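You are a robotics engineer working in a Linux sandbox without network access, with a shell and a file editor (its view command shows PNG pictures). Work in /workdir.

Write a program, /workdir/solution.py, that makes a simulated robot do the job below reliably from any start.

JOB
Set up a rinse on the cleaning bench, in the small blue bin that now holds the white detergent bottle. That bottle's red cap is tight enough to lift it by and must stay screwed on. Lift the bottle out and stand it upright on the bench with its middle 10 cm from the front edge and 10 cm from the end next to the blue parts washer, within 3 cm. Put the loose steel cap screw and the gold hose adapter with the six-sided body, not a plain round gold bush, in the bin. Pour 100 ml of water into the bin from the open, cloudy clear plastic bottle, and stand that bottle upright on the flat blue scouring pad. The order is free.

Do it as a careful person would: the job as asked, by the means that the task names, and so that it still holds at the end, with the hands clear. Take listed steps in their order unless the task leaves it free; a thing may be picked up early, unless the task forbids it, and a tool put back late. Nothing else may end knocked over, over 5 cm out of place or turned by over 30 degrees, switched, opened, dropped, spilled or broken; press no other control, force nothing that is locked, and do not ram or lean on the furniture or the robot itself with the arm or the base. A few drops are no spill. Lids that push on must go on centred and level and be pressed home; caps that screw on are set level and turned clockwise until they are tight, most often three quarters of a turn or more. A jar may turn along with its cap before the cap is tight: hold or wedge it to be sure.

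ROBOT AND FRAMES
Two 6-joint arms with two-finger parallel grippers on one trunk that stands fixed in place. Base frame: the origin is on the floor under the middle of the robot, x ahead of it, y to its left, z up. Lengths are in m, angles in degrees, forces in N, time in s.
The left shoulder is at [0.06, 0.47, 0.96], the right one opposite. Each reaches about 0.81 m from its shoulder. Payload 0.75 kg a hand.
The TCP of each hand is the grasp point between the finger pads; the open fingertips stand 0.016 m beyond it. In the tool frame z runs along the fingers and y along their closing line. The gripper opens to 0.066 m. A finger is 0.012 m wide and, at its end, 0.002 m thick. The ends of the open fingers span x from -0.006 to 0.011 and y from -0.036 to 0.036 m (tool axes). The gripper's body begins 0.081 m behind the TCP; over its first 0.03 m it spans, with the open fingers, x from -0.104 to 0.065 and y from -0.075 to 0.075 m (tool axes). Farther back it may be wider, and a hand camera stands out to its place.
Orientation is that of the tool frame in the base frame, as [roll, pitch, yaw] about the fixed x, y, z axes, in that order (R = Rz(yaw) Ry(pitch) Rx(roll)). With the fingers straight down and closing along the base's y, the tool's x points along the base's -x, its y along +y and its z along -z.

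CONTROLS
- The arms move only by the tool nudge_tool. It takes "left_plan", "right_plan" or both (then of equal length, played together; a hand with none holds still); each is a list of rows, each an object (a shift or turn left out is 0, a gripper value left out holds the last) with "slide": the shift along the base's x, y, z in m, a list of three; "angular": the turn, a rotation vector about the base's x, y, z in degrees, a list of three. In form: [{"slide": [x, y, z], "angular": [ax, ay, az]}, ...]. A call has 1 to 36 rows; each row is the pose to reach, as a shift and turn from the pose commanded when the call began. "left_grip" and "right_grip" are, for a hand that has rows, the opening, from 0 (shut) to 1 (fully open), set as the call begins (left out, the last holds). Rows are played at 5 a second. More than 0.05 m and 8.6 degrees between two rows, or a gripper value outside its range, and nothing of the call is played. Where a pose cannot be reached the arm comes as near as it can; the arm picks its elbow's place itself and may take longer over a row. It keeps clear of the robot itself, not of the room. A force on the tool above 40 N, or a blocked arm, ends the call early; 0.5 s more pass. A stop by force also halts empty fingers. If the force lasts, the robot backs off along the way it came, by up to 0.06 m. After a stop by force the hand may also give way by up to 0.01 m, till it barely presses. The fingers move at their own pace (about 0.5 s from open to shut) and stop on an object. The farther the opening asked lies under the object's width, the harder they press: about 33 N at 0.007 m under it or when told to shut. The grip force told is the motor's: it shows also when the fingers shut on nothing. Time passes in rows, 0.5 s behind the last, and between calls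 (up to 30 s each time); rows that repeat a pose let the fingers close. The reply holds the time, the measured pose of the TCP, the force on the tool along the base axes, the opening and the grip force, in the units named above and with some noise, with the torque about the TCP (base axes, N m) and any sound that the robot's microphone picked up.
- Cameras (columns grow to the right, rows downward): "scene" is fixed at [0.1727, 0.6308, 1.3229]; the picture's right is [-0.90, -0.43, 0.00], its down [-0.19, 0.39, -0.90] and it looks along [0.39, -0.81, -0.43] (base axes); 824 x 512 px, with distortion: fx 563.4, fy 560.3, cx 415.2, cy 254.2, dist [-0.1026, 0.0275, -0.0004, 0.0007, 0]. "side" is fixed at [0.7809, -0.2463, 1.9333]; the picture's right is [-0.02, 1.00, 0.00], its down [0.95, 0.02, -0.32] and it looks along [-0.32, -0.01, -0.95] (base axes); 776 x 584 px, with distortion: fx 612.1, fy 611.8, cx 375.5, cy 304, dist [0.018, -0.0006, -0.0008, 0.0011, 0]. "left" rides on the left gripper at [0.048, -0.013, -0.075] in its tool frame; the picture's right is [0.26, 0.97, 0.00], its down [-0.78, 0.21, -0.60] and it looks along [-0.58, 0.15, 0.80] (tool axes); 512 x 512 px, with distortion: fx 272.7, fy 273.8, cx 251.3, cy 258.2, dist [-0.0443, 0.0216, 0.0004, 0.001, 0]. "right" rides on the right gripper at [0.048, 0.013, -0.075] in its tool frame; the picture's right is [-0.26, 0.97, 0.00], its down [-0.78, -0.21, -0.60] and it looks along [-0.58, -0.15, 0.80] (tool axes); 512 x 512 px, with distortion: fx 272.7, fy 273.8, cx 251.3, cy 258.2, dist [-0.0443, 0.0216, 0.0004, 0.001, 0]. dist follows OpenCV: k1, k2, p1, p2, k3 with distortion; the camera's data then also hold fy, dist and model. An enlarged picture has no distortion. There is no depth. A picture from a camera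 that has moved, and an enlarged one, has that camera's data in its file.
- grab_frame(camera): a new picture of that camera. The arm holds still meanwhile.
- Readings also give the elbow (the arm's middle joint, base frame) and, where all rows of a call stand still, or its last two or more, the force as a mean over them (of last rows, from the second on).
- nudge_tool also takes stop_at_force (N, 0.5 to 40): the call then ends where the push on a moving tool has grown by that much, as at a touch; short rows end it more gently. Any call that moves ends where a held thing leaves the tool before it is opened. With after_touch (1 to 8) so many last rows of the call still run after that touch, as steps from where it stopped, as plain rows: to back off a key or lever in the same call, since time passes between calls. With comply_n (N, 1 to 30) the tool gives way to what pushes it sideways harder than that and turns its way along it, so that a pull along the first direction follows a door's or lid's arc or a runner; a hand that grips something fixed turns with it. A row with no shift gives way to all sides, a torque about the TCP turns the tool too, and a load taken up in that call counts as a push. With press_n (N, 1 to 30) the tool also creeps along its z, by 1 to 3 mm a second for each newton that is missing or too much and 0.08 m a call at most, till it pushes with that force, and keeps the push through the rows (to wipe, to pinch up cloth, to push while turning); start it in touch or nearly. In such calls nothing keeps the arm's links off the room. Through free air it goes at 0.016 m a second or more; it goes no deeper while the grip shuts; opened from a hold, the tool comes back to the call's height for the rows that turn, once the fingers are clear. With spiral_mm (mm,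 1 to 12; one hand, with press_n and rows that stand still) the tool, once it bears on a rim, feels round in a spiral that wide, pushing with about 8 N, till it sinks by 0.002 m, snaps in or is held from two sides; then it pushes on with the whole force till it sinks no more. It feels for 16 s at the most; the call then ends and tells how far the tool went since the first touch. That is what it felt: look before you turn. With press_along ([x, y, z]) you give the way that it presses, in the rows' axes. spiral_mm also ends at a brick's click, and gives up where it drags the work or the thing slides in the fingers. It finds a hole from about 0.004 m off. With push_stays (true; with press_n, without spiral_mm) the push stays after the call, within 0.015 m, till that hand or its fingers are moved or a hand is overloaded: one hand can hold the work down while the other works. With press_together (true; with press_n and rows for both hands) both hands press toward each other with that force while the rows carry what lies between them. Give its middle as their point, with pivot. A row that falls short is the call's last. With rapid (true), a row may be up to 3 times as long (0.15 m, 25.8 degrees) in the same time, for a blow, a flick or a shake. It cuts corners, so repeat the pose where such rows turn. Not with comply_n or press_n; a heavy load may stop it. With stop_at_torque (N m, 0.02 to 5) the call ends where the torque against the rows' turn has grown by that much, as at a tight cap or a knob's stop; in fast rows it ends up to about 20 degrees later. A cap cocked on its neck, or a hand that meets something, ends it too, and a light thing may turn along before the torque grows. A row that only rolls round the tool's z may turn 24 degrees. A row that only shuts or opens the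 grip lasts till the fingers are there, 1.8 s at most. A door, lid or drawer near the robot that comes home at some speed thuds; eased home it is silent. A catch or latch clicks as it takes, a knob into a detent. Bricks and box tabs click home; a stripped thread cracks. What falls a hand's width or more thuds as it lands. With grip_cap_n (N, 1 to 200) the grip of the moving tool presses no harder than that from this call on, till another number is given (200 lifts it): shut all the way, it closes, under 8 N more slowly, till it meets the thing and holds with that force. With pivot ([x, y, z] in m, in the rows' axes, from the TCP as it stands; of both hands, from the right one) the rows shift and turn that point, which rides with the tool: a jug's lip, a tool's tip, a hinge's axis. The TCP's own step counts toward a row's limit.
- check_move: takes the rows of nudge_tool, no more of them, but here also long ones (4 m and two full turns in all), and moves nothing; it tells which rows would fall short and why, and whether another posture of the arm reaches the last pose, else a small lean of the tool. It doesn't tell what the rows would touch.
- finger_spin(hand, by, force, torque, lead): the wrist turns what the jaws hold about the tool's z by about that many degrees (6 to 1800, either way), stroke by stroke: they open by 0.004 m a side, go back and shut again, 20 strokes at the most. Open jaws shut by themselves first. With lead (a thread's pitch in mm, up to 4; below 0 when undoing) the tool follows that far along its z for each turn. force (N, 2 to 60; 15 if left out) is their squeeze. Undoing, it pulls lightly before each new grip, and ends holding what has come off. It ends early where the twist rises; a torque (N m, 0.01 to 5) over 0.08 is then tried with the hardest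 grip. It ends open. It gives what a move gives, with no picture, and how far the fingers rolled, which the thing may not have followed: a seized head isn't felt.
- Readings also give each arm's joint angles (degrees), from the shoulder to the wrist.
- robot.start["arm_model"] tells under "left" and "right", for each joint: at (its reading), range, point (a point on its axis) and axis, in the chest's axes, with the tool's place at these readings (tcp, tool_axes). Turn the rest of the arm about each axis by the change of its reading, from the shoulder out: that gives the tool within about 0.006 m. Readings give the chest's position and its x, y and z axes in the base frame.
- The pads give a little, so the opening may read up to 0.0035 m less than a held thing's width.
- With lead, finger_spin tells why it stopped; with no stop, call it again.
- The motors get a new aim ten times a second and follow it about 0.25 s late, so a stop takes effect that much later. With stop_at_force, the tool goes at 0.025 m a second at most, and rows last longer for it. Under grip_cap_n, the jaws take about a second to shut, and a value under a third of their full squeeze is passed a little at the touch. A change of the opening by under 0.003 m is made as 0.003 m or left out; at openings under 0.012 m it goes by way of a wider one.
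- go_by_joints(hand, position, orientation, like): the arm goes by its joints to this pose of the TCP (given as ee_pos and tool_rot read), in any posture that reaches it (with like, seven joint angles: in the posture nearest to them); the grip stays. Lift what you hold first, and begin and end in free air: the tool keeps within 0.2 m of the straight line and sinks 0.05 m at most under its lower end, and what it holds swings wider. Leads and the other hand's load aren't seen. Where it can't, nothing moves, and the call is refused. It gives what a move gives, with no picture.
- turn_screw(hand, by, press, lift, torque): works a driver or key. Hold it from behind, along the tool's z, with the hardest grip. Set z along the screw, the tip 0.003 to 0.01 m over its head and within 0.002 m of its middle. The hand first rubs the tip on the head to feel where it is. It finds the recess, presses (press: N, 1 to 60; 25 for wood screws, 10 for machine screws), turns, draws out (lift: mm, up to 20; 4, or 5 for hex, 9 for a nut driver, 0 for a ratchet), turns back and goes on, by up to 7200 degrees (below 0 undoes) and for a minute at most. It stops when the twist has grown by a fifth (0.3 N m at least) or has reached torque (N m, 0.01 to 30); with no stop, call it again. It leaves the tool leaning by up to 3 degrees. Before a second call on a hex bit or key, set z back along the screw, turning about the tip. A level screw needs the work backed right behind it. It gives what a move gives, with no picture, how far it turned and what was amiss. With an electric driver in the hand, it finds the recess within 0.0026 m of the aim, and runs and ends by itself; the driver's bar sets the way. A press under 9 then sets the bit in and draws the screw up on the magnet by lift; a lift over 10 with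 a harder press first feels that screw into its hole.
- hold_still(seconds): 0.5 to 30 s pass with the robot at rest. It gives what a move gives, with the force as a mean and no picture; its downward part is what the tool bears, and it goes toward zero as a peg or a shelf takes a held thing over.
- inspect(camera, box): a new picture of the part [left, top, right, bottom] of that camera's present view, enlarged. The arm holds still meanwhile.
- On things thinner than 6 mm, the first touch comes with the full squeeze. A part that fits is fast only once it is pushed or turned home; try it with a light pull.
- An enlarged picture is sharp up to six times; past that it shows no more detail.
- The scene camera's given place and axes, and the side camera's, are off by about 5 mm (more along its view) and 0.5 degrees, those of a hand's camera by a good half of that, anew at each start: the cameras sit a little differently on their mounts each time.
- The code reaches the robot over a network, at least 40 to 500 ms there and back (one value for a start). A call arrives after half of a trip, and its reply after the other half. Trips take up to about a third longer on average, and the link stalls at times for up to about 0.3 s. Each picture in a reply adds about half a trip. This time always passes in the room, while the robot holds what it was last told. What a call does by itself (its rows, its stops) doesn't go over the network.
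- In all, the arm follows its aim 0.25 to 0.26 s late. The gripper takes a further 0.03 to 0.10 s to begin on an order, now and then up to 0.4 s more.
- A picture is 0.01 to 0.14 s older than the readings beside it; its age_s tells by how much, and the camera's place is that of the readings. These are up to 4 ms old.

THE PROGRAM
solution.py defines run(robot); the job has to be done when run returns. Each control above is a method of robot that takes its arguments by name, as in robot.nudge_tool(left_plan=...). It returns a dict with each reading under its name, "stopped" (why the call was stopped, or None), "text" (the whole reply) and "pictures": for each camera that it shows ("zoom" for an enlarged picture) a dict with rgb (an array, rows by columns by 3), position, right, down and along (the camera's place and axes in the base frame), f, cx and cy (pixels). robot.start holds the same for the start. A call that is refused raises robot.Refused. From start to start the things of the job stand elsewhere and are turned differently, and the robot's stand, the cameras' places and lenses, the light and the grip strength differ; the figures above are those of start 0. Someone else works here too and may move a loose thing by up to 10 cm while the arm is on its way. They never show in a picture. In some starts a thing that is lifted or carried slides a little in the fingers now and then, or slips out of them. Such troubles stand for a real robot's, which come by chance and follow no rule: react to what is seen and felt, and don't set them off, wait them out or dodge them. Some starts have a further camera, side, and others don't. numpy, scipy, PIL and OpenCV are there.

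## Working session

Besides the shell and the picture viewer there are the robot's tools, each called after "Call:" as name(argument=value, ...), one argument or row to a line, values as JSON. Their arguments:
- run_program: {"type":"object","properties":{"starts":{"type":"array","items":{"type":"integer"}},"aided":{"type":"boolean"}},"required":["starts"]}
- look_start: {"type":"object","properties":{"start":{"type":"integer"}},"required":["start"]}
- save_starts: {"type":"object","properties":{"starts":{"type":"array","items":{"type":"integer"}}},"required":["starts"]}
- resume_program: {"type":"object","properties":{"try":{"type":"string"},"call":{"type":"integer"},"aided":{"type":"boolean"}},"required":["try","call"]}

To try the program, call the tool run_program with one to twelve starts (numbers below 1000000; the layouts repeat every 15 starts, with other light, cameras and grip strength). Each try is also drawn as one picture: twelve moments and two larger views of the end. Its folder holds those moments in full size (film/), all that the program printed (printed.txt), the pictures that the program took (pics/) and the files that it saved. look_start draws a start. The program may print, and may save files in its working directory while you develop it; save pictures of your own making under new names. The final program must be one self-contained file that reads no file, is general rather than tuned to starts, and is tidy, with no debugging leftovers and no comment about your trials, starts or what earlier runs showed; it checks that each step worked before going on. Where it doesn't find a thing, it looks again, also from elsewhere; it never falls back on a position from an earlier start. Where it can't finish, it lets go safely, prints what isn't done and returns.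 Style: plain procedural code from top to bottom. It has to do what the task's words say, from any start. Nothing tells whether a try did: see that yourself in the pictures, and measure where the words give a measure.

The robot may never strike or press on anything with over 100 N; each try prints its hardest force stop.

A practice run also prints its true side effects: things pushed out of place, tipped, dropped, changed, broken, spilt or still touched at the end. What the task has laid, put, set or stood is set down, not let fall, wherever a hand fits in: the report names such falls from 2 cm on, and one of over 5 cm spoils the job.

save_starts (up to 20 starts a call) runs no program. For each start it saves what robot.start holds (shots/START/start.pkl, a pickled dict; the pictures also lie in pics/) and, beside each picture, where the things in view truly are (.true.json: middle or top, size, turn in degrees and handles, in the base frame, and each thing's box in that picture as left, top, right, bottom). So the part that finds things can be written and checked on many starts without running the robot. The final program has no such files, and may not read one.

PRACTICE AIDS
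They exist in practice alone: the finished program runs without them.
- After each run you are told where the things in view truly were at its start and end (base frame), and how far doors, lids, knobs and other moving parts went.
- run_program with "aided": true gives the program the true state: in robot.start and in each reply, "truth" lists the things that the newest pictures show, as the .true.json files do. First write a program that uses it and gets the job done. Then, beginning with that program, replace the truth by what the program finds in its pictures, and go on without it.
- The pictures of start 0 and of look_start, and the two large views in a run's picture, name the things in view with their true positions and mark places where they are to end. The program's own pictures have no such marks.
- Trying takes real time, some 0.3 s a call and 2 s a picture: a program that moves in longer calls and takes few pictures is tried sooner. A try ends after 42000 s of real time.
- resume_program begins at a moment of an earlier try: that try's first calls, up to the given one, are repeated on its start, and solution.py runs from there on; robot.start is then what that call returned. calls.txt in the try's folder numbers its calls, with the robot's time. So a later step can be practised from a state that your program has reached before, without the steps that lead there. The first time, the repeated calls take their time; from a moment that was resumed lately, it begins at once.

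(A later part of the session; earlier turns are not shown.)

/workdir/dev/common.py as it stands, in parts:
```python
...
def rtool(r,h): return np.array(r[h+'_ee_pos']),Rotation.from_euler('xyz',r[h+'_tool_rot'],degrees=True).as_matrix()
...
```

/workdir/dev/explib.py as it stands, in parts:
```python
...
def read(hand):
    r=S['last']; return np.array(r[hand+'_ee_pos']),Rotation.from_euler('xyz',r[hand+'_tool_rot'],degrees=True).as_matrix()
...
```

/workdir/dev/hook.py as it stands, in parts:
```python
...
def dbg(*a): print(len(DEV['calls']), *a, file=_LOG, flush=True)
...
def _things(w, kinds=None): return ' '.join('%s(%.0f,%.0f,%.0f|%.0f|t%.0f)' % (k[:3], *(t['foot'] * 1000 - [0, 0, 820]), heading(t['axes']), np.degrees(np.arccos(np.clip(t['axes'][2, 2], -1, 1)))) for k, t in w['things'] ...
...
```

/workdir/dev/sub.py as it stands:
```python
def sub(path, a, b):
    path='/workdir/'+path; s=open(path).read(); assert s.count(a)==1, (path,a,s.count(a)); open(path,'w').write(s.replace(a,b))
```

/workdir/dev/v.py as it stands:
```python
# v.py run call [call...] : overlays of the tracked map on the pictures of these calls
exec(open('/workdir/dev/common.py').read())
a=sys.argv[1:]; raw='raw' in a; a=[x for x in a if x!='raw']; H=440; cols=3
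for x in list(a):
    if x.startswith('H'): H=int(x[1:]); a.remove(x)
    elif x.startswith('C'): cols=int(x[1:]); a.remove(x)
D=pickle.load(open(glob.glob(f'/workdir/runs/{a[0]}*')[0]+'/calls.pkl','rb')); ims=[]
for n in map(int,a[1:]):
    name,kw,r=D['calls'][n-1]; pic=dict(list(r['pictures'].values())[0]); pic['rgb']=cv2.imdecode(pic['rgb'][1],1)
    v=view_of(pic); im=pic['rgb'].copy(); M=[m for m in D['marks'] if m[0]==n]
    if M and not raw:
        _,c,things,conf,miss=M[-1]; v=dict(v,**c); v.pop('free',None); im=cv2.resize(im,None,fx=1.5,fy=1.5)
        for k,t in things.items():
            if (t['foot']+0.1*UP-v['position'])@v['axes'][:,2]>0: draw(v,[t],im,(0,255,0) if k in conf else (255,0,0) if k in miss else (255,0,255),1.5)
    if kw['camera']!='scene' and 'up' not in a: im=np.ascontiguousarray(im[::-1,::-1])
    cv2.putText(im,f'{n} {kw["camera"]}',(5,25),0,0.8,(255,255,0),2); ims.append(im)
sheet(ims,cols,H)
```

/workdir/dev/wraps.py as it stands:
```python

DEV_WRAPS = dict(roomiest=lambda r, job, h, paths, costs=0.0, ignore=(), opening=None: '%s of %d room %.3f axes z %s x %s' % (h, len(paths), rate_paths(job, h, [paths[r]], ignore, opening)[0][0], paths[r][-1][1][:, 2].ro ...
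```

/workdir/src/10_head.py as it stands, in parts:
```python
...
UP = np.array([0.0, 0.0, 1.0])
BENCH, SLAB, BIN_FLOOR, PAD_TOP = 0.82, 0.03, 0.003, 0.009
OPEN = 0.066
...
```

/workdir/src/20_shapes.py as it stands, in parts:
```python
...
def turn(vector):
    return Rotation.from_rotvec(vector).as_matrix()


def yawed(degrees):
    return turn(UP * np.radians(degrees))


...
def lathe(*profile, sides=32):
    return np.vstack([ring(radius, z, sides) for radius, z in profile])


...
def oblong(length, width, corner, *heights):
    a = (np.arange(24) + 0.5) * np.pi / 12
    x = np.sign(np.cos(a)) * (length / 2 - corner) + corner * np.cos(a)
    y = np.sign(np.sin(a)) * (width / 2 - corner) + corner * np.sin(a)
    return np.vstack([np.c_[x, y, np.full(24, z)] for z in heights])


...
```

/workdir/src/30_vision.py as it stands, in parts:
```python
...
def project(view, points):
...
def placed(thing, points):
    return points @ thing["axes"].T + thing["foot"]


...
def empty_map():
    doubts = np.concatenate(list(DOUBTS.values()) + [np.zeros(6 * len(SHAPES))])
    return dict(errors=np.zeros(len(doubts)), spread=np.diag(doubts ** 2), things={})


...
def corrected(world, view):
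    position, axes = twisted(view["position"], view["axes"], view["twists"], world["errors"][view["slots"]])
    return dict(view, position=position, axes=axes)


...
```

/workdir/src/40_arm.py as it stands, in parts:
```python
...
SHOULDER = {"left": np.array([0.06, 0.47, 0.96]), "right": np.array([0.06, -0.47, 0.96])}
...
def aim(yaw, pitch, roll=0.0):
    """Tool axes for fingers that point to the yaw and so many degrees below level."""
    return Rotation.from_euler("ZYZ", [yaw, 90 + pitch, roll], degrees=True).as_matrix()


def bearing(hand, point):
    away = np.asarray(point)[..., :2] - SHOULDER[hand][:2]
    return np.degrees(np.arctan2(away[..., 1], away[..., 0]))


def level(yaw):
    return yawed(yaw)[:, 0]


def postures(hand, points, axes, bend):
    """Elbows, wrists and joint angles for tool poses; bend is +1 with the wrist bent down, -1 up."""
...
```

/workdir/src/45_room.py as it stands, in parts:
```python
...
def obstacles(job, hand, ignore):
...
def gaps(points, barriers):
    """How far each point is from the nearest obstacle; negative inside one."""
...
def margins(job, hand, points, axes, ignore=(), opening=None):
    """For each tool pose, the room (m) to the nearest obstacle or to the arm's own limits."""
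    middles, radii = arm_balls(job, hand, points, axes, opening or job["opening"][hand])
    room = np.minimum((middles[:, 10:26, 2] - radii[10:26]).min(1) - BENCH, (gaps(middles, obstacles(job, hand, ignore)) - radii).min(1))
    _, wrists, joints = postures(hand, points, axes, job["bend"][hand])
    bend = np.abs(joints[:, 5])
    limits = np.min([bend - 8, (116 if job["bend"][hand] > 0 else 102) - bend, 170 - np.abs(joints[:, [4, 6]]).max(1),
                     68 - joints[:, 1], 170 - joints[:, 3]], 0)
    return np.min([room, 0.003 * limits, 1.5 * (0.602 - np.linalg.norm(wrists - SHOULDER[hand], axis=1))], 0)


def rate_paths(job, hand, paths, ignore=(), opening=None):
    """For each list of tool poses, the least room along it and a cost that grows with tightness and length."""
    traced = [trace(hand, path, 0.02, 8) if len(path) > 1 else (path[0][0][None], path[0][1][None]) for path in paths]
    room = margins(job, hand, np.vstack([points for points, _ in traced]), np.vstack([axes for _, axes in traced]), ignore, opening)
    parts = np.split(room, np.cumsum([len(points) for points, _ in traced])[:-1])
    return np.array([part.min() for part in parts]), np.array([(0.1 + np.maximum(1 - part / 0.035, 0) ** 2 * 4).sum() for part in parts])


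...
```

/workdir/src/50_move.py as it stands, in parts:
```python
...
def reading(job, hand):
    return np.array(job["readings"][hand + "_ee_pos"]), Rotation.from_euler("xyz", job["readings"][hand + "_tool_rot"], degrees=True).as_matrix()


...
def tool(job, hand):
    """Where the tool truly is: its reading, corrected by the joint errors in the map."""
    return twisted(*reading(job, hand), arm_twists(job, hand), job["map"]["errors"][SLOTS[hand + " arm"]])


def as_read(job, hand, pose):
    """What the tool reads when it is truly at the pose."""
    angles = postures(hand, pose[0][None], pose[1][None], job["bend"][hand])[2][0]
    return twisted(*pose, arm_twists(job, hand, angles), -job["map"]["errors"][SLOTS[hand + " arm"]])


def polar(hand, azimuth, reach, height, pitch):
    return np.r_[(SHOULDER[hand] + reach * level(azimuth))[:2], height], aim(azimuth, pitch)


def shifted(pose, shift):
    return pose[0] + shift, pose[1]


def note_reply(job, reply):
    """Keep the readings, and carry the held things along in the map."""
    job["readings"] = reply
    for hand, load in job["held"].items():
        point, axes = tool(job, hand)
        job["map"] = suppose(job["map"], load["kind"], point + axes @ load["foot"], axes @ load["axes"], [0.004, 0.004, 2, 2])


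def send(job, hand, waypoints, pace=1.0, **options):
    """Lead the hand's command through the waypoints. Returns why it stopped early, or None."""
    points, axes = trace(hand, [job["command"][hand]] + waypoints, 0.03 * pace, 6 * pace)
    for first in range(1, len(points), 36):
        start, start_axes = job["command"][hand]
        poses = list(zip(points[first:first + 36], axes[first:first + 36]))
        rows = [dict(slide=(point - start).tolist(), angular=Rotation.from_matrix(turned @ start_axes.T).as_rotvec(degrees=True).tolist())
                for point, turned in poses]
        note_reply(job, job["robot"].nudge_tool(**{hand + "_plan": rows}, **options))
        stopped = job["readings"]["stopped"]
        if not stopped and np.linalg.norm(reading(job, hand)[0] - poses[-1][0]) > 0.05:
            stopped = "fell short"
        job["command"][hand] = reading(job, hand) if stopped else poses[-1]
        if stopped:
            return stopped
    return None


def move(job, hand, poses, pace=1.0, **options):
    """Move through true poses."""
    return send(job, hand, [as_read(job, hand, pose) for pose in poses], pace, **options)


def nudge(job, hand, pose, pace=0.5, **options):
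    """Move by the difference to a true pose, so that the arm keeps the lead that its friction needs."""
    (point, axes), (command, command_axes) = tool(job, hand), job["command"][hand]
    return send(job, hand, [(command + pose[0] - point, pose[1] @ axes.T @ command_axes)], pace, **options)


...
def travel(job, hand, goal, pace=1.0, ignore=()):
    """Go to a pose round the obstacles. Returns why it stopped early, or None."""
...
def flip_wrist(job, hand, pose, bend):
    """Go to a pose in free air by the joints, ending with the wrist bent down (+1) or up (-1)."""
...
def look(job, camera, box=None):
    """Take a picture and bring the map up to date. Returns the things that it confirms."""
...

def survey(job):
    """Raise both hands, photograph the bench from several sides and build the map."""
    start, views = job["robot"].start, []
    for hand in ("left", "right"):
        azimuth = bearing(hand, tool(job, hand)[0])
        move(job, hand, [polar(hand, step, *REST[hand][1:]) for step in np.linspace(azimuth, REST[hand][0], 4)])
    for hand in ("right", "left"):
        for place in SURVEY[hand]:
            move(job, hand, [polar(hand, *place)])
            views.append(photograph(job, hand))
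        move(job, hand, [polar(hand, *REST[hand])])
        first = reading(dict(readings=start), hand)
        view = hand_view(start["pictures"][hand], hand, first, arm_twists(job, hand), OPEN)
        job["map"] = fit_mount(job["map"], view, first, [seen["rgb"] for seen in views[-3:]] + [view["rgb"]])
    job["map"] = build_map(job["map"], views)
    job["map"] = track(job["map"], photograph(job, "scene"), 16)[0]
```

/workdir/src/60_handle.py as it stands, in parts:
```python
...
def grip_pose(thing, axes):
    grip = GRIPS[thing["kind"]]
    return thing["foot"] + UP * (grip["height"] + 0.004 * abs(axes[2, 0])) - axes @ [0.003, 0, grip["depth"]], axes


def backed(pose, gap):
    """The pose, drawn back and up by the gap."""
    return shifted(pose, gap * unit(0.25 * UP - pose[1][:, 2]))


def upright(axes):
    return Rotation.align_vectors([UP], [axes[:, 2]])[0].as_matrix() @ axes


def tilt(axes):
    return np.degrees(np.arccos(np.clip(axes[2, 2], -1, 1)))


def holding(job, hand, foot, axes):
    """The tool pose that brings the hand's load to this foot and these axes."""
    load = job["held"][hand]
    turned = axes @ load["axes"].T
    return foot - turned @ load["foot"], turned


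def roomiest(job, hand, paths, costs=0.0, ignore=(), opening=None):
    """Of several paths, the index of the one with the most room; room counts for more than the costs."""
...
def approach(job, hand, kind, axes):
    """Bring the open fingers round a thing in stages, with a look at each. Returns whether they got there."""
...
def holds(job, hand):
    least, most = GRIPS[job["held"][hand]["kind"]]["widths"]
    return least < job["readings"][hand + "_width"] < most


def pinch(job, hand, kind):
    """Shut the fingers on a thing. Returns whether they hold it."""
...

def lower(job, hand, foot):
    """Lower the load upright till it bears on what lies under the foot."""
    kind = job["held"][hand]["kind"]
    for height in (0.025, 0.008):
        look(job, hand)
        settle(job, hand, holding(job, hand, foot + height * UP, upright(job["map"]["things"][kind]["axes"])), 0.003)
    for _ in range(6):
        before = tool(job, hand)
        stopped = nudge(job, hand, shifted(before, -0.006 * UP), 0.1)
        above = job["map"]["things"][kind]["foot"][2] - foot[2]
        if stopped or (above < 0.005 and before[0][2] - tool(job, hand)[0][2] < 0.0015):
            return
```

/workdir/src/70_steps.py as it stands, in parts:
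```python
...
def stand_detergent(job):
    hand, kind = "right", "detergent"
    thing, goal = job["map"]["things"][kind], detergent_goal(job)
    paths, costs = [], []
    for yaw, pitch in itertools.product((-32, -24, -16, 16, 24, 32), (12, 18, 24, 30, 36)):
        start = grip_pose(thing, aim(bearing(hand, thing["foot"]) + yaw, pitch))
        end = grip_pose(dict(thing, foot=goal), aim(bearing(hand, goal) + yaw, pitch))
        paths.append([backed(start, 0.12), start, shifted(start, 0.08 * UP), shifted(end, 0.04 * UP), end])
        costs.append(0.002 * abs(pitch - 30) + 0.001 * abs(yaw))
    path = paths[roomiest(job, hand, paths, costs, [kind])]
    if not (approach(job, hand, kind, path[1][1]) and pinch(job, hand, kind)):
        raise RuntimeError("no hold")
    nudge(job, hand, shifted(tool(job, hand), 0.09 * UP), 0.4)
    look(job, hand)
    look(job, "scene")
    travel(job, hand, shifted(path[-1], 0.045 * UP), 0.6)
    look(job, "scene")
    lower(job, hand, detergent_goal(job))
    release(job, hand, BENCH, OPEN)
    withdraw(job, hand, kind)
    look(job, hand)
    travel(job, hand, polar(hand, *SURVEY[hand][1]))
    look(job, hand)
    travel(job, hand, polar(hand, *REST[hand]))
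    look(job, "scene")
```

```bash
cd /workdir; cat > dev/t_lag.py <<'E'
exec(open('/workdir/dev/common.py').read())
D=pickle.load(open(glob.glob(f'/workdir/runs/{sys.argv[1]}*')[0]+'/calls.pkl','rb')); lo=int(sys.argv[2])
cmd={h:rtool(D['start'],h) for h in SHOULDER}; prev={h:np.array(D['start'][h+'_joint angles']) for h in SHOULDER}
I=[0,1,3,4,5,6]
for n,(name,kw,r) in enumerate(D['calls'],1):
    if name=='go_by_joints':
        h=kw['hand']; cmd[h]=(np.array(kw['position']),Rotation.from_euler('xyz',kw['orientation'],degrees=True).as_matrix())
    elif name=='nudge_tool':
        h='left' if 'left_plan' in kw else 'right'; row=kw[h+'_plan'][-1]
        cmd[h]=(cmd[h][0]+row['slide'],Rotation.from_rotvec(row['angular'],degrees=True).as_matrix()@cmd[h][1])
    else: continue
    q=np.array(r[h+'_joint angles']); b=1 if q[5]>0 else -1; p=rtool(r,h)
    qc=postures(h,cmd[h][0][None],cmd[h][1][None],b)[2][0]; qm=postures(h,p[0][None],p[1][None],b)[2][0]
    if n>=lo: print(n,h[0],'dq',(q-prev[h])[I].round(1),'lead',(qc-qm)[I].round(2),'mm',((cmd[h][0]-p[0])*1000).round(0),'F',np.round(r[h+'_ft_force']),'STOP' if r['stopped'] else '')
    prev[h]=q
    if r['stopped']: cmd[h]=p
E
python dev/t_lag.py 009 1
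```

```text
1 l dq [ 24.2 -33.9  20.5   0.7  -6.8 -50.6] lead [ 0.69 -0.45  1.03 -0.86 -0.98  0.45] mm [-0. -0. -3.] F [-0.  1. -1.] 
2 r dq [-26.  -34.8  27.    1.2 -12.3 -51.2] lead [ 0.78 -0.61  0.94 -1.2  -0.85  1.1 ] mm [-1. -1. -2.] F [5. 3. 2.] 
3 r dq [19.4 12.  -8.7  0.2 -8.4  0.1] lead [ 1.43  0.33  0.19 -1.5  -0.95  1.04] mm [ 0.  5. -2.] F [ -8.  -8. -10.] 
5 r dq [ 10.8  18.5 -12.1  -0.4  -1.6   0.3] lead [ 0.62  0.58 -0.43 -0.99 -0.46  0.65] mm [ 1.  4. -1.] F [ -8. -13. -11.] 
7 r dq [-9.6  7.1 -9.4 -0.2 12.1  0.2] lead [ 0.26  0.74 -0.69 -0.78 -0.05  0.41] mm [ 3.  2. -2.] F [-14. -12. -12.] 
9 r dq [-20.6 -37.5  29.9   0.4  -1.9  -0.5] lead [ 0.78 -0.81  1.25 -1.23 -1.06  0.9 ] mm [-1. -1. -3.] F [9. 6. 9.] 
10 l dq [-29.9   1.4   1.8   0.4 -13.9  -0.4] lead [ 0.45  0.51  0.3  -1.21 -0.62  0.74] mm [ 3. -1. -4.] F [-2.  2.  3.] 
12 l dq [ 2.8  6.7 -0.8 -0.4 18.5  0.2] lead [ 0.76  0.49  0.39 -0.78 -0.09  0.67] mm [-0. -1. -4.] F [-4.  5. -6.] 
14 l dq [ -2.6   7.5  -0.4   0.5 -35.9  -0.3] lead [ 0.39  0.2   0.68 -1.42 -1.29  1.04] mm [ 3. -1. -4.] F [-3.  2.  2.] 
16 l dq [ 29.1 -15.3   0.1  -0.2  30.7  -0.1] lead [ 1.13 -0.86  0.31 -1.04 -0.36  0.96] mm [-2.  2.  3.] F [ 1. -1. -8.] 
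18 r dq [ 26.1  20.3  12.  -47.5 -58.6  59.1] lead [ 0.63  0.95 -0.47 -2.81 -0.08  2.83] mm [ 2.  5. -0.] F [ -8. -10.  -4.] 
19 r dq [ 0.1  0.2 -0.1 -0.7 -0.5  0.5] lead [ 0.53  0.8  -0.41 -2.08  0.4   2.25] mm [ 2.  3. -1.] F [-6. -7. -0.] 
21 r dq [-1.5  7.5 -2.5 -7.3 -4.4  7.4] lead [ 0.18  0.96 -1.15 -0.95  0.74  1.18] mm [4. 3. 0.] F [-10. -10.  -1.] 
23 r dq [-2.1  5.8 -3.2 -2.6 -2.7  2.5] lead [ 0.27  0.86 -1.2  -1.11  0.92  1.46] mm [4. 3. 1.] F [-10. -10.  -1.] 
25 r dq [-1.5  6.2 -3.6 -4.7 -2.2  5. ] lead [ 0.06  0.98 -1.41 -0.4   0.39  0.39] mm [5. 4. 1.] F [-11. -10.   2.] 
27 r dq [-0.2  0.1 -0.2  0.1 -0.5 -0.1] lead [ 0.29  0.85 -1.23 -0.47  1.04  0.45] mm [3. 3. 1.] F [-8. -9.  0.] 
28 r dq [ 0.   0.1 -0.1  0.1  0.   0.1] lead [ 0.31  0.82 -1.12 -0.94  1.03  0.77] mm [3. 3. 0.] F [-6. -7.  0.] 
29 r dq [  0.   -0.7 -11.7  23.8  10.7 -26.7] lead [ 0.3  -2.59 -1.4  -1.28  0.75  0.99] mm [-2. -3. 37.] F [  2.   1. -14.] 
32 r dq [ 21.   28.8 -40.6  12.    6.6 -14.3] lead [-0.07 -0.09 -2.05 -0.82  0.6   0.48] mm [ 4.  0. 17.] F [-13. -30. -11.] 
35 r dq [-0.7  0.2  2.2  0.3 -3.4  1.6] lead [-0.05 -1.48 -1.27 -0.97  0.43  0.78] mm [ 2. -2. 28.] F [ 6. 15. -0.] 
36 r dq [-0.1  0.   0.6 -0.3 -0.4  0.4] lead [ 0.04 -2.77 -1.26 -0.89  0.63  0.62] mm [ 0. -4. 44.] F [12. 30. -1.] 
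37 r dq [ 0.   0.   0.   0.3  0.5 -0.2] lead [ 0.13 -3.85 -1.54 -1.    0.4   0.48] mm [-1. -5. 60.] F [  4.   9. -13.] 
39 r dq [ 0.  -0.1  0.4  0.3  0.2  0.1] lead [ 0.17 -3.96 -0.44 -2.28 -0.93  1.64] mm [-1. -4. 57.] F [-12. -29. -10.] STOP
40 r dq [ 0.   0.  -0.1 -0.6 -0.9  0.3] lead [-0.01  0.05 -0.11  0.75  0.97 -0.47] mm [-1. -2. -3.] F [ 4. 10.  4.] 
41 r dq [  2.3 -14.8  15.3  -2.4   1.5   3. ] lead [ 0.01 -1.77  1.36  0.48  0.33 -0.04] mm [-3. -7.  8.] F [10. 22.  2.] 
43 r dq [-13.3 -21.5   8.6  30.7  44.5 -38. ] lead [-0.14 -1.28  2.15 -0.27 -0.58 -0.55] mm [-2. -7. -3.] F [ 2.  5. -5.] 
45 r dq [-30.  -31.9  20.6   0.1  10.1  -0.2] lead [-0.1  -0.98  3.65 -0.55 -1.04 -0.16] mm [ -4.  -4. -16.] F [ 9.  6. 10.] 
```

```bash
cd /workdir; python - <<'E'
exec(open('dev/sub.py').read())
sub('src/45_room.py','1.5 * (0.602 -','0.7 * (0.602 -')
sub('src/45_room.py','(0.1 + np.maximum(1 - part / 0.035, 0) ** 2 * 4)','(0.25 + np.maximum(1 - part / 0.035, 0) ** 2 * 4)')
sub('src/50_move.py','poses[-1][0]) > 0.05:','poses[-1][0]) > 0.085:')
sub('src/50_move.py','''    """Move through true poses."""
    return send(job, hand, [as_read(job, hand, pose) for pose in poses], pace, **options)''','''    """Move through true poses; a loaded arm is led as much higher as it sags now."""
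    sag = max(job["command"][hand][0][2] - reading(job, hand)[0][2], 0.01) if hand in job["held"] else 0.0
    return send(job, hand, [shifted(as_read(job, hand, pose), sag * UP) for pose in poses], pace, **options)''')
s=open('src/60_handle.py').read(); s=s[:s.index('def lower(')]
s+='''def lift(job, hand, height):
    """Raise the load straight up till its foot is at this height. Returns whether it is still held."""
    for _ in range(6):
        missing = height - job["map"]["things"][job["held"][hand]["kind"]]["foot"][2]
        if missing < 0 or not holds(job, hand):
            break
        nudge(job, hand, shifted(tool(job, hand), (missing + 0.015) * UP), 0.4)
    return holds(job, hand)


def lower(job, hand, foot):
    """Sink the load step by step, steering it upright and over the foot, till it bears on what is there."""
    kind, stuck = job["held"][hand]["kind"], 0
    for _ in range(16):
        if job["map"]["things"][kind]["foot"][2] - foot[2] > 0.012:
            look(job, hand)
        thing, before = job["map"]["things"][kind], tool(job, hand)
        above = thing["foot"][2] - foot[2]
        if above > 0.025:
            nudge(job, hand, holding(job, hand, foot + 0.55 * above * UP, upright(thing["axes"])), 0.3)
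        else:
            nudge(job, hand, shifted(before, -max(0.5 * above, 0.005) * UP), 0.1)
        stuck = stuck + 1 if before[0][2] - tool(job, hand)[0][2] < 0.0015 else 0
        if not holds(job, hand) or above < -0.002 or (stuck and above < 0.005) or (stuck > 2 and above < 0.025):
            return
'''
open('src/60_handle.py','w').write(s)
sub('src/70_steps.py','(12, 18, 24, 30, 36)','(0, 6, 12, 18, 24, 30)')
sub('src/70_steps.py','0.002 * abs(pitch - 30)','0.002 * abs(pitch - 18)')
sub('src/70_steps.py','''    nudge(job, hand, shifted(tool(job, hand), 0.09 * UP), 0.4)
''','''    lift(job, hand, BENCH + 0.085)
''')
sub('src/70_steps.py','shifted(start, 0.08 * UP), shifted(end, 0.04 * UP), end]','shifted(start, 0.085 * UP), shifted(end, 0.06 * UP), end]')
sub('src/70_steps.py','shifted(path[-1], 0.045 * UP)','shifted(path[-1], 0.06 * UP)')
s=open('src/50_move.py').read()
i=s.index('def survey(job)')
s=s[:i]+'''def outlooks(job, hand, target, ranges, slopes, ignore):
    """The poses from which a hand's camera has a free sight of the target, with the room that each has."""
    ways = np.array(list(itertools.product(bearing(hand, target) + np.arange(-75, 76, 12.5), slopes, ranges)))
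    axes = np.array([aim(yaw, slope + 20) for yaw, slope, _ in ways])
    eyes = np.array([target - aim(yaw, slope)[:, 2] * far for yaw, slope, far in ways])
    points = eyes - axes @ [0.048, 0, -0.075]
    sight = gaps(target + np.linspace(0.05, 0.9, 25)[:, None] * (eyes - target)[:, None], obstacles(job, hand, ignore)).min(1)
    return list(zip(points, axes)), ways, margins(job, hand, points, axes), sight


'''+s[i:]
open('src/50_move.py','w').write(s)
E
cat > src/75_water.py <<'E'


# ------------------------------------------------------------------ the water

MOUTH, NECK = 0.142, 0.026


def pouring(spot, yaw, angle):
    """Foot and axes of the bottle, tipped to the right about the yaw's direction, with its lip over the spot."""
    axes = turn(np.radians(angle) * level(yaw)) @ yawed(yaw)
    return spot + 0.11 * np.cos(np.radians(angle)) * UP - axes @ [0, -NECK, MOUTH], axes


def take_water_bottle(job):
    hand, kind = "left", "water bottle"
    travel(job, hand, polar(hand, -65, 0.46, 1.13, 35))
    flip_wrist(job, hand, polar(hand, -65, 0.48, 1.26, -10), -1)
    thing = job["map"]["things"][kind]
    poses = [grip_pose(thing, aim(yaw, 0)) for yaw in range(-90, 60, 5)]
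    axes = poses[roomiest(job, hand, [[backed(pose, 0.12), pose, shifted(pose, 0.09 * UP)] for pose in poses], 0.0, [kind])][1]
    job["map"]["things"][kind]["axes"] = yawed(np.degrees(np.arctan2(axes[1, 2], axes[0, 2])))
    if not (approach(job, hand, kind, axes) and pinch(job, hand, kind)):
        raise RuntimeError("no hold")
    lift(job, hand, BENCH + 0.075)
    look(job, hand)
    look(job, "scene")


def plan_pour(job):
    """The spot for the lip and the yaw with which the bottle can be tipped over the bin with the most room."""
    hand, tub = "left", job["map"]["things"]["bin"]
    ways = [(placed(tub, np.array([x, 0.0, height])), yaw) for x in (-0.025, 0.0, 0.025) for height in (0.1, 0.115, 0.13) for yaw in range(-60, 40, 10)]
    paths = [[holding(job, hand, *pouring(spot, yaw, angle)) for angle in range(0, 91, 15)] for spot, yaw in ways]
    return ways[roomiest(job, hand, paths, np.array([3 * np.linalg.norm(spot - tub["foot"]) for spot, _ in ways]))]
E
cat > dev/x_water.py <<'E'

def zoom_box(job, camera, points, pad=1.15):
    view = job["view"]
    px = project(corrected(job["map"], view), points); mid = (px.min(0) + px.max(0)) / 2; half = max((px.max(0) - px.min(0)).max() / 2 * pad, 44)
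    return [int(v) for v in np.r_[mid - half, mid + half]]
def shots(job, cams, tag, extra=None):
    for c in cams:
        look(job, c)
        t = job["map"]["things"]["water bottle"]
        pts = placed(t, lathe((0.04, 0), (0.04, 0.142)))
        if extra: pts = np.vstack([pts, placed(job["map"]["things"]["bin"], oblong(.17, .125, .01, 0, .06))])
        try: look(job, c, zoom_box(job, c, pts))
        except Exception as e: dbg('zoom', e)
        dbg('SHOT', tag, c, _things(job["map"], ["water bottle"]), 'tilt %.2f' % tilt(job["map"]["things"]["water bottle"]["axes"]))
def run(robot):
    job = dict(robot=robot, readings=robot.start, map=empty_map(), held={},
               bend=dict(left=1, right=1), opening=dict(left=OPEN, right=OPEN))
    job["command"] = {hand: reading(job, hand) for hand in SHOULDER}
    survey(job)
    stand_detergent(job)
    take_water_bottle(job)
    spot, yaw = plan_pour(job); dbg('POUR', spot, yaw)
    hand = "left"
    travel(job, hand, holding(job, hand, *pouring(spot, yaw, 0)), 0.5)
    target = job["map"]["things"]["water bottle"]["foot"] + 0.03 * UP
    poses, ways, room, sight = outlooks(job, "right", target, [0.34, 0.38], [25, 32], ["bin"])
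    best = np.argmax(np.minimum(room, 0.05) + np.minimum(sight, 0.04)); dbg('OUTLOOK', ways[best], room[best], sight[best])
    travel(job, "right", poses[best])
    path = [holding(job, hand, *pouring(spot, yaw, a)) for a in range(0, 91, 15)]
    dbg('ROOM', rate_paths(job, hand, [path]))
    if rate_paths(job, hand, [path])[0][0] < 0: return
    shots(job, ["right", "scene"], 'before')
    for top in (66, 72, 76, 80):
        move(job, hand, [holding(job, hand, *pouring(spot, yaw, a)) for a in (15, 30, 45, 58)], 0.7)
        move(job, hand, [holding(job, hand, *pouring(spot, yaw, top))], 0.1)
        shots(job, ["right"], 'at %d' % top, True)
        note_reply(job, robot.hold_still(seconds=3))
        shots(job, ["scene"], 'at %d' % top, True)
        move(job, hand, [holding(job, hand, *pouring(spot, yaw, a)) for a in (58, 45, 30, 15, 0)], 0.7)
        note_reply(job, robot.hold_still(seconds=1.5))
        shots(job, ["right", "scene"], 'after %d' % top)
E
dev/build.sh dev/wraps.py dev/x_water.py
```

```text
1148 solution.py
```

Call:
run_program(
  starts=[3],
  aided=true,
)

```text
start 3: the program ran to its end; ended at 113 s after 70 calls; force stops 0; side effects: none; picture: runs/010_start3/film.png
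truly, at the start (base frame, m): detergent bottle middle [0.5, -0.109, 0.918], turned 90.0 degrees; cleaning bench top top [0.46, 0.05, 0.82], turned -90.0 degrees; hose adapter middle [0.314, 0.105, 0.839], turned -53.0 degrees; parts bin middle [0.5, -0.109, 0.85], turned 90.0 degrees; kit screw middle [0.35, -0.076, 0.829], turned 76.0 degrees; catch bottle middle [0.46, 0.021, 0.891], turned 90.0 degrees; scouring pad middle [0.571, 0.138, 0.825], turned -10.0 degrees; detergent bottle cap middle [0.5, -0.109, 1.021], turned 90.0 degrees; ultrasonic bath power switch middle [0.357, -0.25, 0.88], turned to -0.0 degrees (shut 0.0, open 90.0); ultrasonic bath time dial middle [0.357, -0.34, 0.88], turned to -0.0 degrees (shut 0.0, open 120.0); ultrasonic bath start button middle [0.36, -0.41, 0.868], slid to -0.0 (shut 0.0, open 0.004)
truly, at the end (base frame, m): detergent bottle middle [0.39, 0.147, 0.915], turned 113.0 degrees; cleaning bench top top [0.46, 0.05, 0.82], turned -90.0 degrees; hose adapter middle [0.314, 0.105, 0.839], turned -53.0 degrees; parts bin middle [0.5, -0.109, 0.85], turned 90.0 degrees; kit screw middle [0.35, -0.076, 0.829], turned 76.0 degrees; catch bottle middle [0.458, 0.024, 0.891], turned 90.0 degrees; scouring pad middle [0.571, 0.138, 0.825], turned -10.0 degrees; detergent bottle cap middle [0.39, 0.147, 1.018], turned 113.0 degrees; oily valve block middle [0.71, -0.003, 0.845], turned -95.0 degrees; oily valve block middle [0.711, 0.107, 0.845], turned -94.0 degrees; ultrasonic bath time dial middle [0.357, -0.34, 0.88], turned to -0.0 degrees (shut 0.0, open 120.0); ultrasonic bath power switch middle [0.357, -0.25, 0.88], turned to -0.0 degrees (shut 0.0, open 90.0); ultrasonic bath start button middle [0.36, -0.41,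 0.868], slid to -0.0 (shut 0.0, open 0.004); oily bearing cover middle [0.85, 0.071, 0.836], turned -90.0 degrees; cleaning bench clean rag drawer middle [0.448, -0.3, 0.696], slid to -0.0 (shut 0.0, open 0.336); drying oven power switch middle [0.477, -0.62, 0.882], turned to -0.0 degrees (shut 0.0, open 90.0)
truly, parts that move: ultrasonic bath power switch turns from 0 (shut) to 90 (open) degrees: -0 at the start, -0 to -0 on the way, -0 at the end; ultrasonic bath time dial turns from 0 (shut) to 120 (open) degrees: -0 at the start, -0 to -0 on the way, -0 at the end; ultrasonic bath start button slides from 0 (shut) to 4 (open) mm: -0 at the start, -0 to -0 on the way, -0 at the end; drying oven power switch turns from 0 (shut) to 90 (open) degrees: -0 at the start, -0 to -0 on the way, -0 at the end; cleaning bench clean rag drawer slides from 0 (shut) to 336 (open) mm: -0 at the start, -0 to -0 on the way, -0 at the end
Traceback (most recent call last):
  File "solution.py", line 1144, in run
    try: _run(p)
         ~~~~^^^
  File "solution.py", line 1066, in run
    take_water_bottle(job)
    ~~~~~~~~~~~~~~~~~^^^^^
  File "solution.py", line 1024, in take_water_bottle
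    raise RuntimeError("no hold")
RuntimeError: no hold
```

```bash
cd /workdir; awk '$1>=17' runs/010_start3/dev.txt | cut -c1-210 | grep -v '^  '; python dev/v.py 010 $(grep 'track left' runs/010_start3/dev.txt | awk '$1>50{print $1}' | tail -3) H500
```

```text
17 track scene det(505,-111,4|0|t0) bin(506,-109,0|-0|t0) ada(318,107,0|6|t0) pad(577,139,-1|170|t0) wat(466,22,0|0|t0) sup [92, 90, 87, 91, 78] strain 7 MISSED ['bench', 'screw'] [0.2s]
17 roomiest right of 36 room 0.030 axes z [ 0.66  0.68 -0.31] x [-0.22 -0.22 -0.95] [0.1s]
17 route right room 0.060 via [[0.41, -0.15, 1.08]] [0.4s]
18   r nudge 12  t56 [ 0.4145 -0.1586  1.0861] q [ 53  -7 120 -91  29 104] F [ 2. -1.  4.] w 0.066 0.1  
19   r nudge 3 {'right_grip': 1.0} t58 [ 0.4143 -0.1574  1.0864] q [ 53  -7 120 -92  29 104] F [1. 1. 5.] w 0.066 0.1  
20 track right det(505,-111,4|0|t0) sup [79] strain 0 [0.1s]
21   r nudge 4  t59 [ 0.4464 -0.1421  1.0522] q [  51    2  116 -100   27  112] F [-10.  -9.   0.] w 0.066 0.0  
22   r nudge 1  t60 [ 0.4501 -0.1406  1.0583] q [  50    2  115 -100   27  112] F [-10.  -8.  -1.] w 0.066 0.1  
22 settle True err [ 0.4  0.5 -0.9] [-0.1  0.3  0.1] [0.0s]
23 track right det(505,-112,4|-0|t0) sup [69] strain 1 [0.1s]
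24   r nudge 3  t62 [ 0.4756 -0.131   1.0429] q [  48    7  111 -107   26  119] F [-7. -7.  2.] w 0.066 0.1  
24 settle True err [-1.  -0.6  0.9] [ 0.3 -0.   0.2] [0.0s]
25 track right det(504,-112,4|0|t0) sup [73] strain 1 [0.1s]
26   r nudge 3  t63 [ 0.5069 -0.1168  1.0208] q [  46   14  105 -109   25  121] F [-11. -10.   1.] w 0.066 0.0  
26 settle True err [-1.1  0.7 -0.3] [-0.4  0.2 -0.3] [0.0s]
27 track right det(504,-112,4|0|t0) sup [55] strain 1 [0.1s]
27 settle True err [-0.5  0.8  0.4] [-0.3  0.1 -0.4] [0.0s]
28   r nudge 3 {'right_grip': 0.0} t65 [ 0.5084 -0.1165  1.021 ] q [  46   15  105 -110   25  122] F [-9. -8.  0.] w 0.0372 23.1  
29   r nudge 3 {'right_grip': 0.0} t66 [ 0.5085 -0.1163  1.021 ] q [  46   15  105 -110   25  121] F [-7. -6.  1.] w 0.0372 22.5  
30   r nudge 9  t68 [ 0.5134 -0.1102  1.0818] q [ 46  11  95 -72  24  80] F [  2.   2. -14.] w 0.0372 23.2  
31   r nudge 3  t69 [ 0.5151 -0.1092  1.115 ] q [ 46  10  90 -61  27  67] F [  3.   1. -13.] w 0.0372 23.4  
32 track right det(509,-116,99|-1|t3) sup [57] strain 1 [0.1s]
33 track scene det(508,-115,100|-0|t3) bin(505,-110,0|-0|t0) ada(317,107,0|7|t0) pad(576,138,-1|170|t0) wat(465,21,0|0|t0) sup [88, 93, 90, 93, 77] strain 2 MISSED ['bench', 'screw'] [0.2s]
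33 route right room 0.030 via [[0.3, -0.05, 1.12], [0.4, 0.15, 1.08]] [0.5s]
34   r nudge 27  t76 [0.3979 0.1493 1.0962] q [ 67  37  53 -43  29  47] F [-11. -28.  -9.] w 0.0372 23.0  
35 track scene det(395,150,78|24|t1) bin(505,-111,0|-0|t0) ada(317,106,0|7|t0) pad(576,137,-1|169|t0) wat(465,20,0|0|t0) sup [83, 92, 90, 93, 86] strain 2 MISSED ['bench'] [0.2s]
36 track right det(395,149,78|24|t2) sup [52] strain 3 [0.1s]
37   r nudge 4  t78 [0.4012 0.1488 1.0659] q [ 66  37  58 -50  24  57] F [1. 6. 2.] w 0.0372 23.1  
38 track right det(396,153,47|24|t1) sup [55] strain 1 [0.1s]
39   r nudge 3  t80 [0.4025 0.1458 1.0468] q [ 66  37  62 -57  22  65] F [0. 3. 2.] w 0.0372 22.9  
40 track right det(395,153,28|24|t1) sup [50] strain 0 [0.1s]
41   r nudge 2  t81 [0.4034 0.1467 1.0317] q [ 66  38  62 -56  21  65] F [ -6. -11.  -1.] w 0.0372 23.0  
42 track right det(393,147,13|24|t1) sup [56] strain 0 [0.1s]
43   r nudge 3  t82 [0.4046 0.1466 1.0294] q [ 66  38  62 -58  21  66] F [0. 4. 3.] w 0.0372 22.7  
44   r nudge 2  t83 [0.4048 0.1465 1.0238] q [ 66  39  63 -60  20  68] F [1. 3. 2.] w 0.0372 23.0  
45   r nudge 2  t84 [0.4045 0.1467 1.0195] q [ 66  39  64 -62  20  71] F [0. 5. 2.] w 0.0372 22.7  
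46   r nudge 2  t85 [0.4046 0.147  1.0193] q [ 66  39  64 -64  20  72] F [1. 4. 4.] w 0.0372 23.4  
47   r nudge 3 {'right_grip': 1.0} t87 [0.4046 0.1473 1.0203] q [ 66  39  64 -64  20  73] F [3. 6. 0.] w 0.066 0.1  
48   r nudge 5  t88 [0.3682 0.1077 1.0653] q [ 68  26  76 -60  23  69] F [ 8. 19. -2.] w 0.066 0.0  
49 track right det(392,149,0|26|t0) pad(576,139,-1|170|t0) sup [68, 94] strain 3 [0.1s]
49 route right room 0.037 via [[0.32, -0.1, 1.12]] [0.3s]
50   r nudge 10  t92 [ 0.317  -0.0986  1.1051] q [54  6 75  3 80 -1] F [-0.  1. -8.] w 0.066 0.1  
51 track right det(393,148,0|27|t0) bin(503,-108,0|-0|t0) ada(317,107,-0|7|t0) pad(576,139,-1|170|t0) ben(292,250,-0|-0|t0) wat(464,23,0|0|t0) scr(351,-76,-0|79|t0) sup [63, 95, 74, 85, 94, 84, 49] strain 6 [0.
51 route right room 0.061 via [[0.3, -0.36, 1.17]] [0.4s]
52   r nudge 9  t95 [ 0.3042 -0.3506  1.1708] q [ 23 -26  96   4  91  -2] F [9. 6. 9.] w 0.066 0.0  
53 track scene det(392,148,1|27|t0) bin(503,-108,0|-0|t0) ada(316,108,-0|7|t0) pad(576,140,-1|170|t0) wat(464,23,0|0|t0) sup [82, 90, 89, 93, 86] strain 1 MISSED ['bench'] [0.2s]
53 route left room 0.069 via [[0.25, 0.05, 1.13]] [0.3s]
54   l nudge 8  t98 [0.2539 0.0533 1.1308] q [ 64 -12 105   3  32   0] F [-1. -2.  6.] w 0.066 0.0  
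55   l go_by 0  t99 [0.2698 0.0256 1.2399] q [ 65 -12 111   0 -17   3] F [  8. -13.   5.] w 0.066 0.0  
55 roomiest left of 30 room 0.035 axes z [0.98 0.17 0.  ] x [ 0.  0. -1.] [0.0s]
55 route left room 0.027 via [[0.35, 0.0, 0.99]] [0.4s]
56   l nudge 13  t103 [0.3515 0.0022 0.9755] q [ 79  44  77  90 -88 -58] F [-3. 18.  2.] w 0.066 0.0  
57   l nudge 3 {'left_grip': 1.0} t104 [0.3519 0.002  0.975 ] q [ 79  44  76  90 -89 -58] F [-3. 17.  3.] w 0.066 0.0  
58 track left det(392,147,1|29|t0) wat(464,23,0|10|t0) sup [81, 60] strain 1 [0.1s]
59   l nudge 4  t106 [0.396  0.0138 0.9712] q [ 74  46  76  88 -85 -57] F [-7. 19.  4.] w 0.066 0.1  
59 settle True err [-0.5  3.7 -0.6] [0.5 0.2 0.7] [0.0s]
60 track left det(392,147,1|30|t0) wat(464,23,0|10|t0) sup [69, 60] strain 2 [0.1s]
61   l nudge 3  t107 [0.4293 0.0152 0.9622] q [ 71  48  73  86 -82 -57] F [-8. 16.  4.] w 0.066 0.0  
61 settle True err [-0.3 -0.9  0.8] [-0.  -0.1  0.3] [0.0s]
62 track left wat(464,23,0|10|t0) sup [55] strain 2 [0.1s]
63   l nudge 3  t108 [0.4675 0.0226 0.9519] q [ 66  50  71  84 -78 -56] F [-10.  19.   4.] w 0.066 0.1  
64   l nudge 1  t109 [0.4701 0.0226 0.9518] q [ 66  50  70  83 -78 -56] F [ 2. -8.  1.] w 0.066 0.1  
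65   l nudge 1  t110 [0.4696 0.0229 0.9506] q [ 66  50  71  83 -78 -55] F [  8. -18.  -0.] w 0.066 0.1  
66   l nudge 1  t111 [0.4692 0.0234 0.9506] q [ 66  50  71  83 -78 -56] F [ 10. -18.  -2.] w 0.066 0.0  
67   l nudge 1  t111 [0.4677 0.0249 0.9504] q [ 66  50  71  84 -78 -57] F [ 0.  4. -1.] w 0.066 0.0  
68   l nudge 1  t112 [0.4675 0.0251 0.9507] q [ 66  50  71  84 -78 -57] F [-2.  8. -2.] w 0.066 0.1  
69   l nudge 1  t113 [0.468  0.0236 0.9534] q [ 66  50  71  84 -78 -56] F [-1.  4. -2.] w 0.066 0.1  
69 settle True err [-0.3 -0.1  0.1] [0.  0.  0.1] [0.0s]
70 track left  sup [] strain 0 [0.1s]
70 Traceback (most recent call last):
RuntimeError: no hold
```

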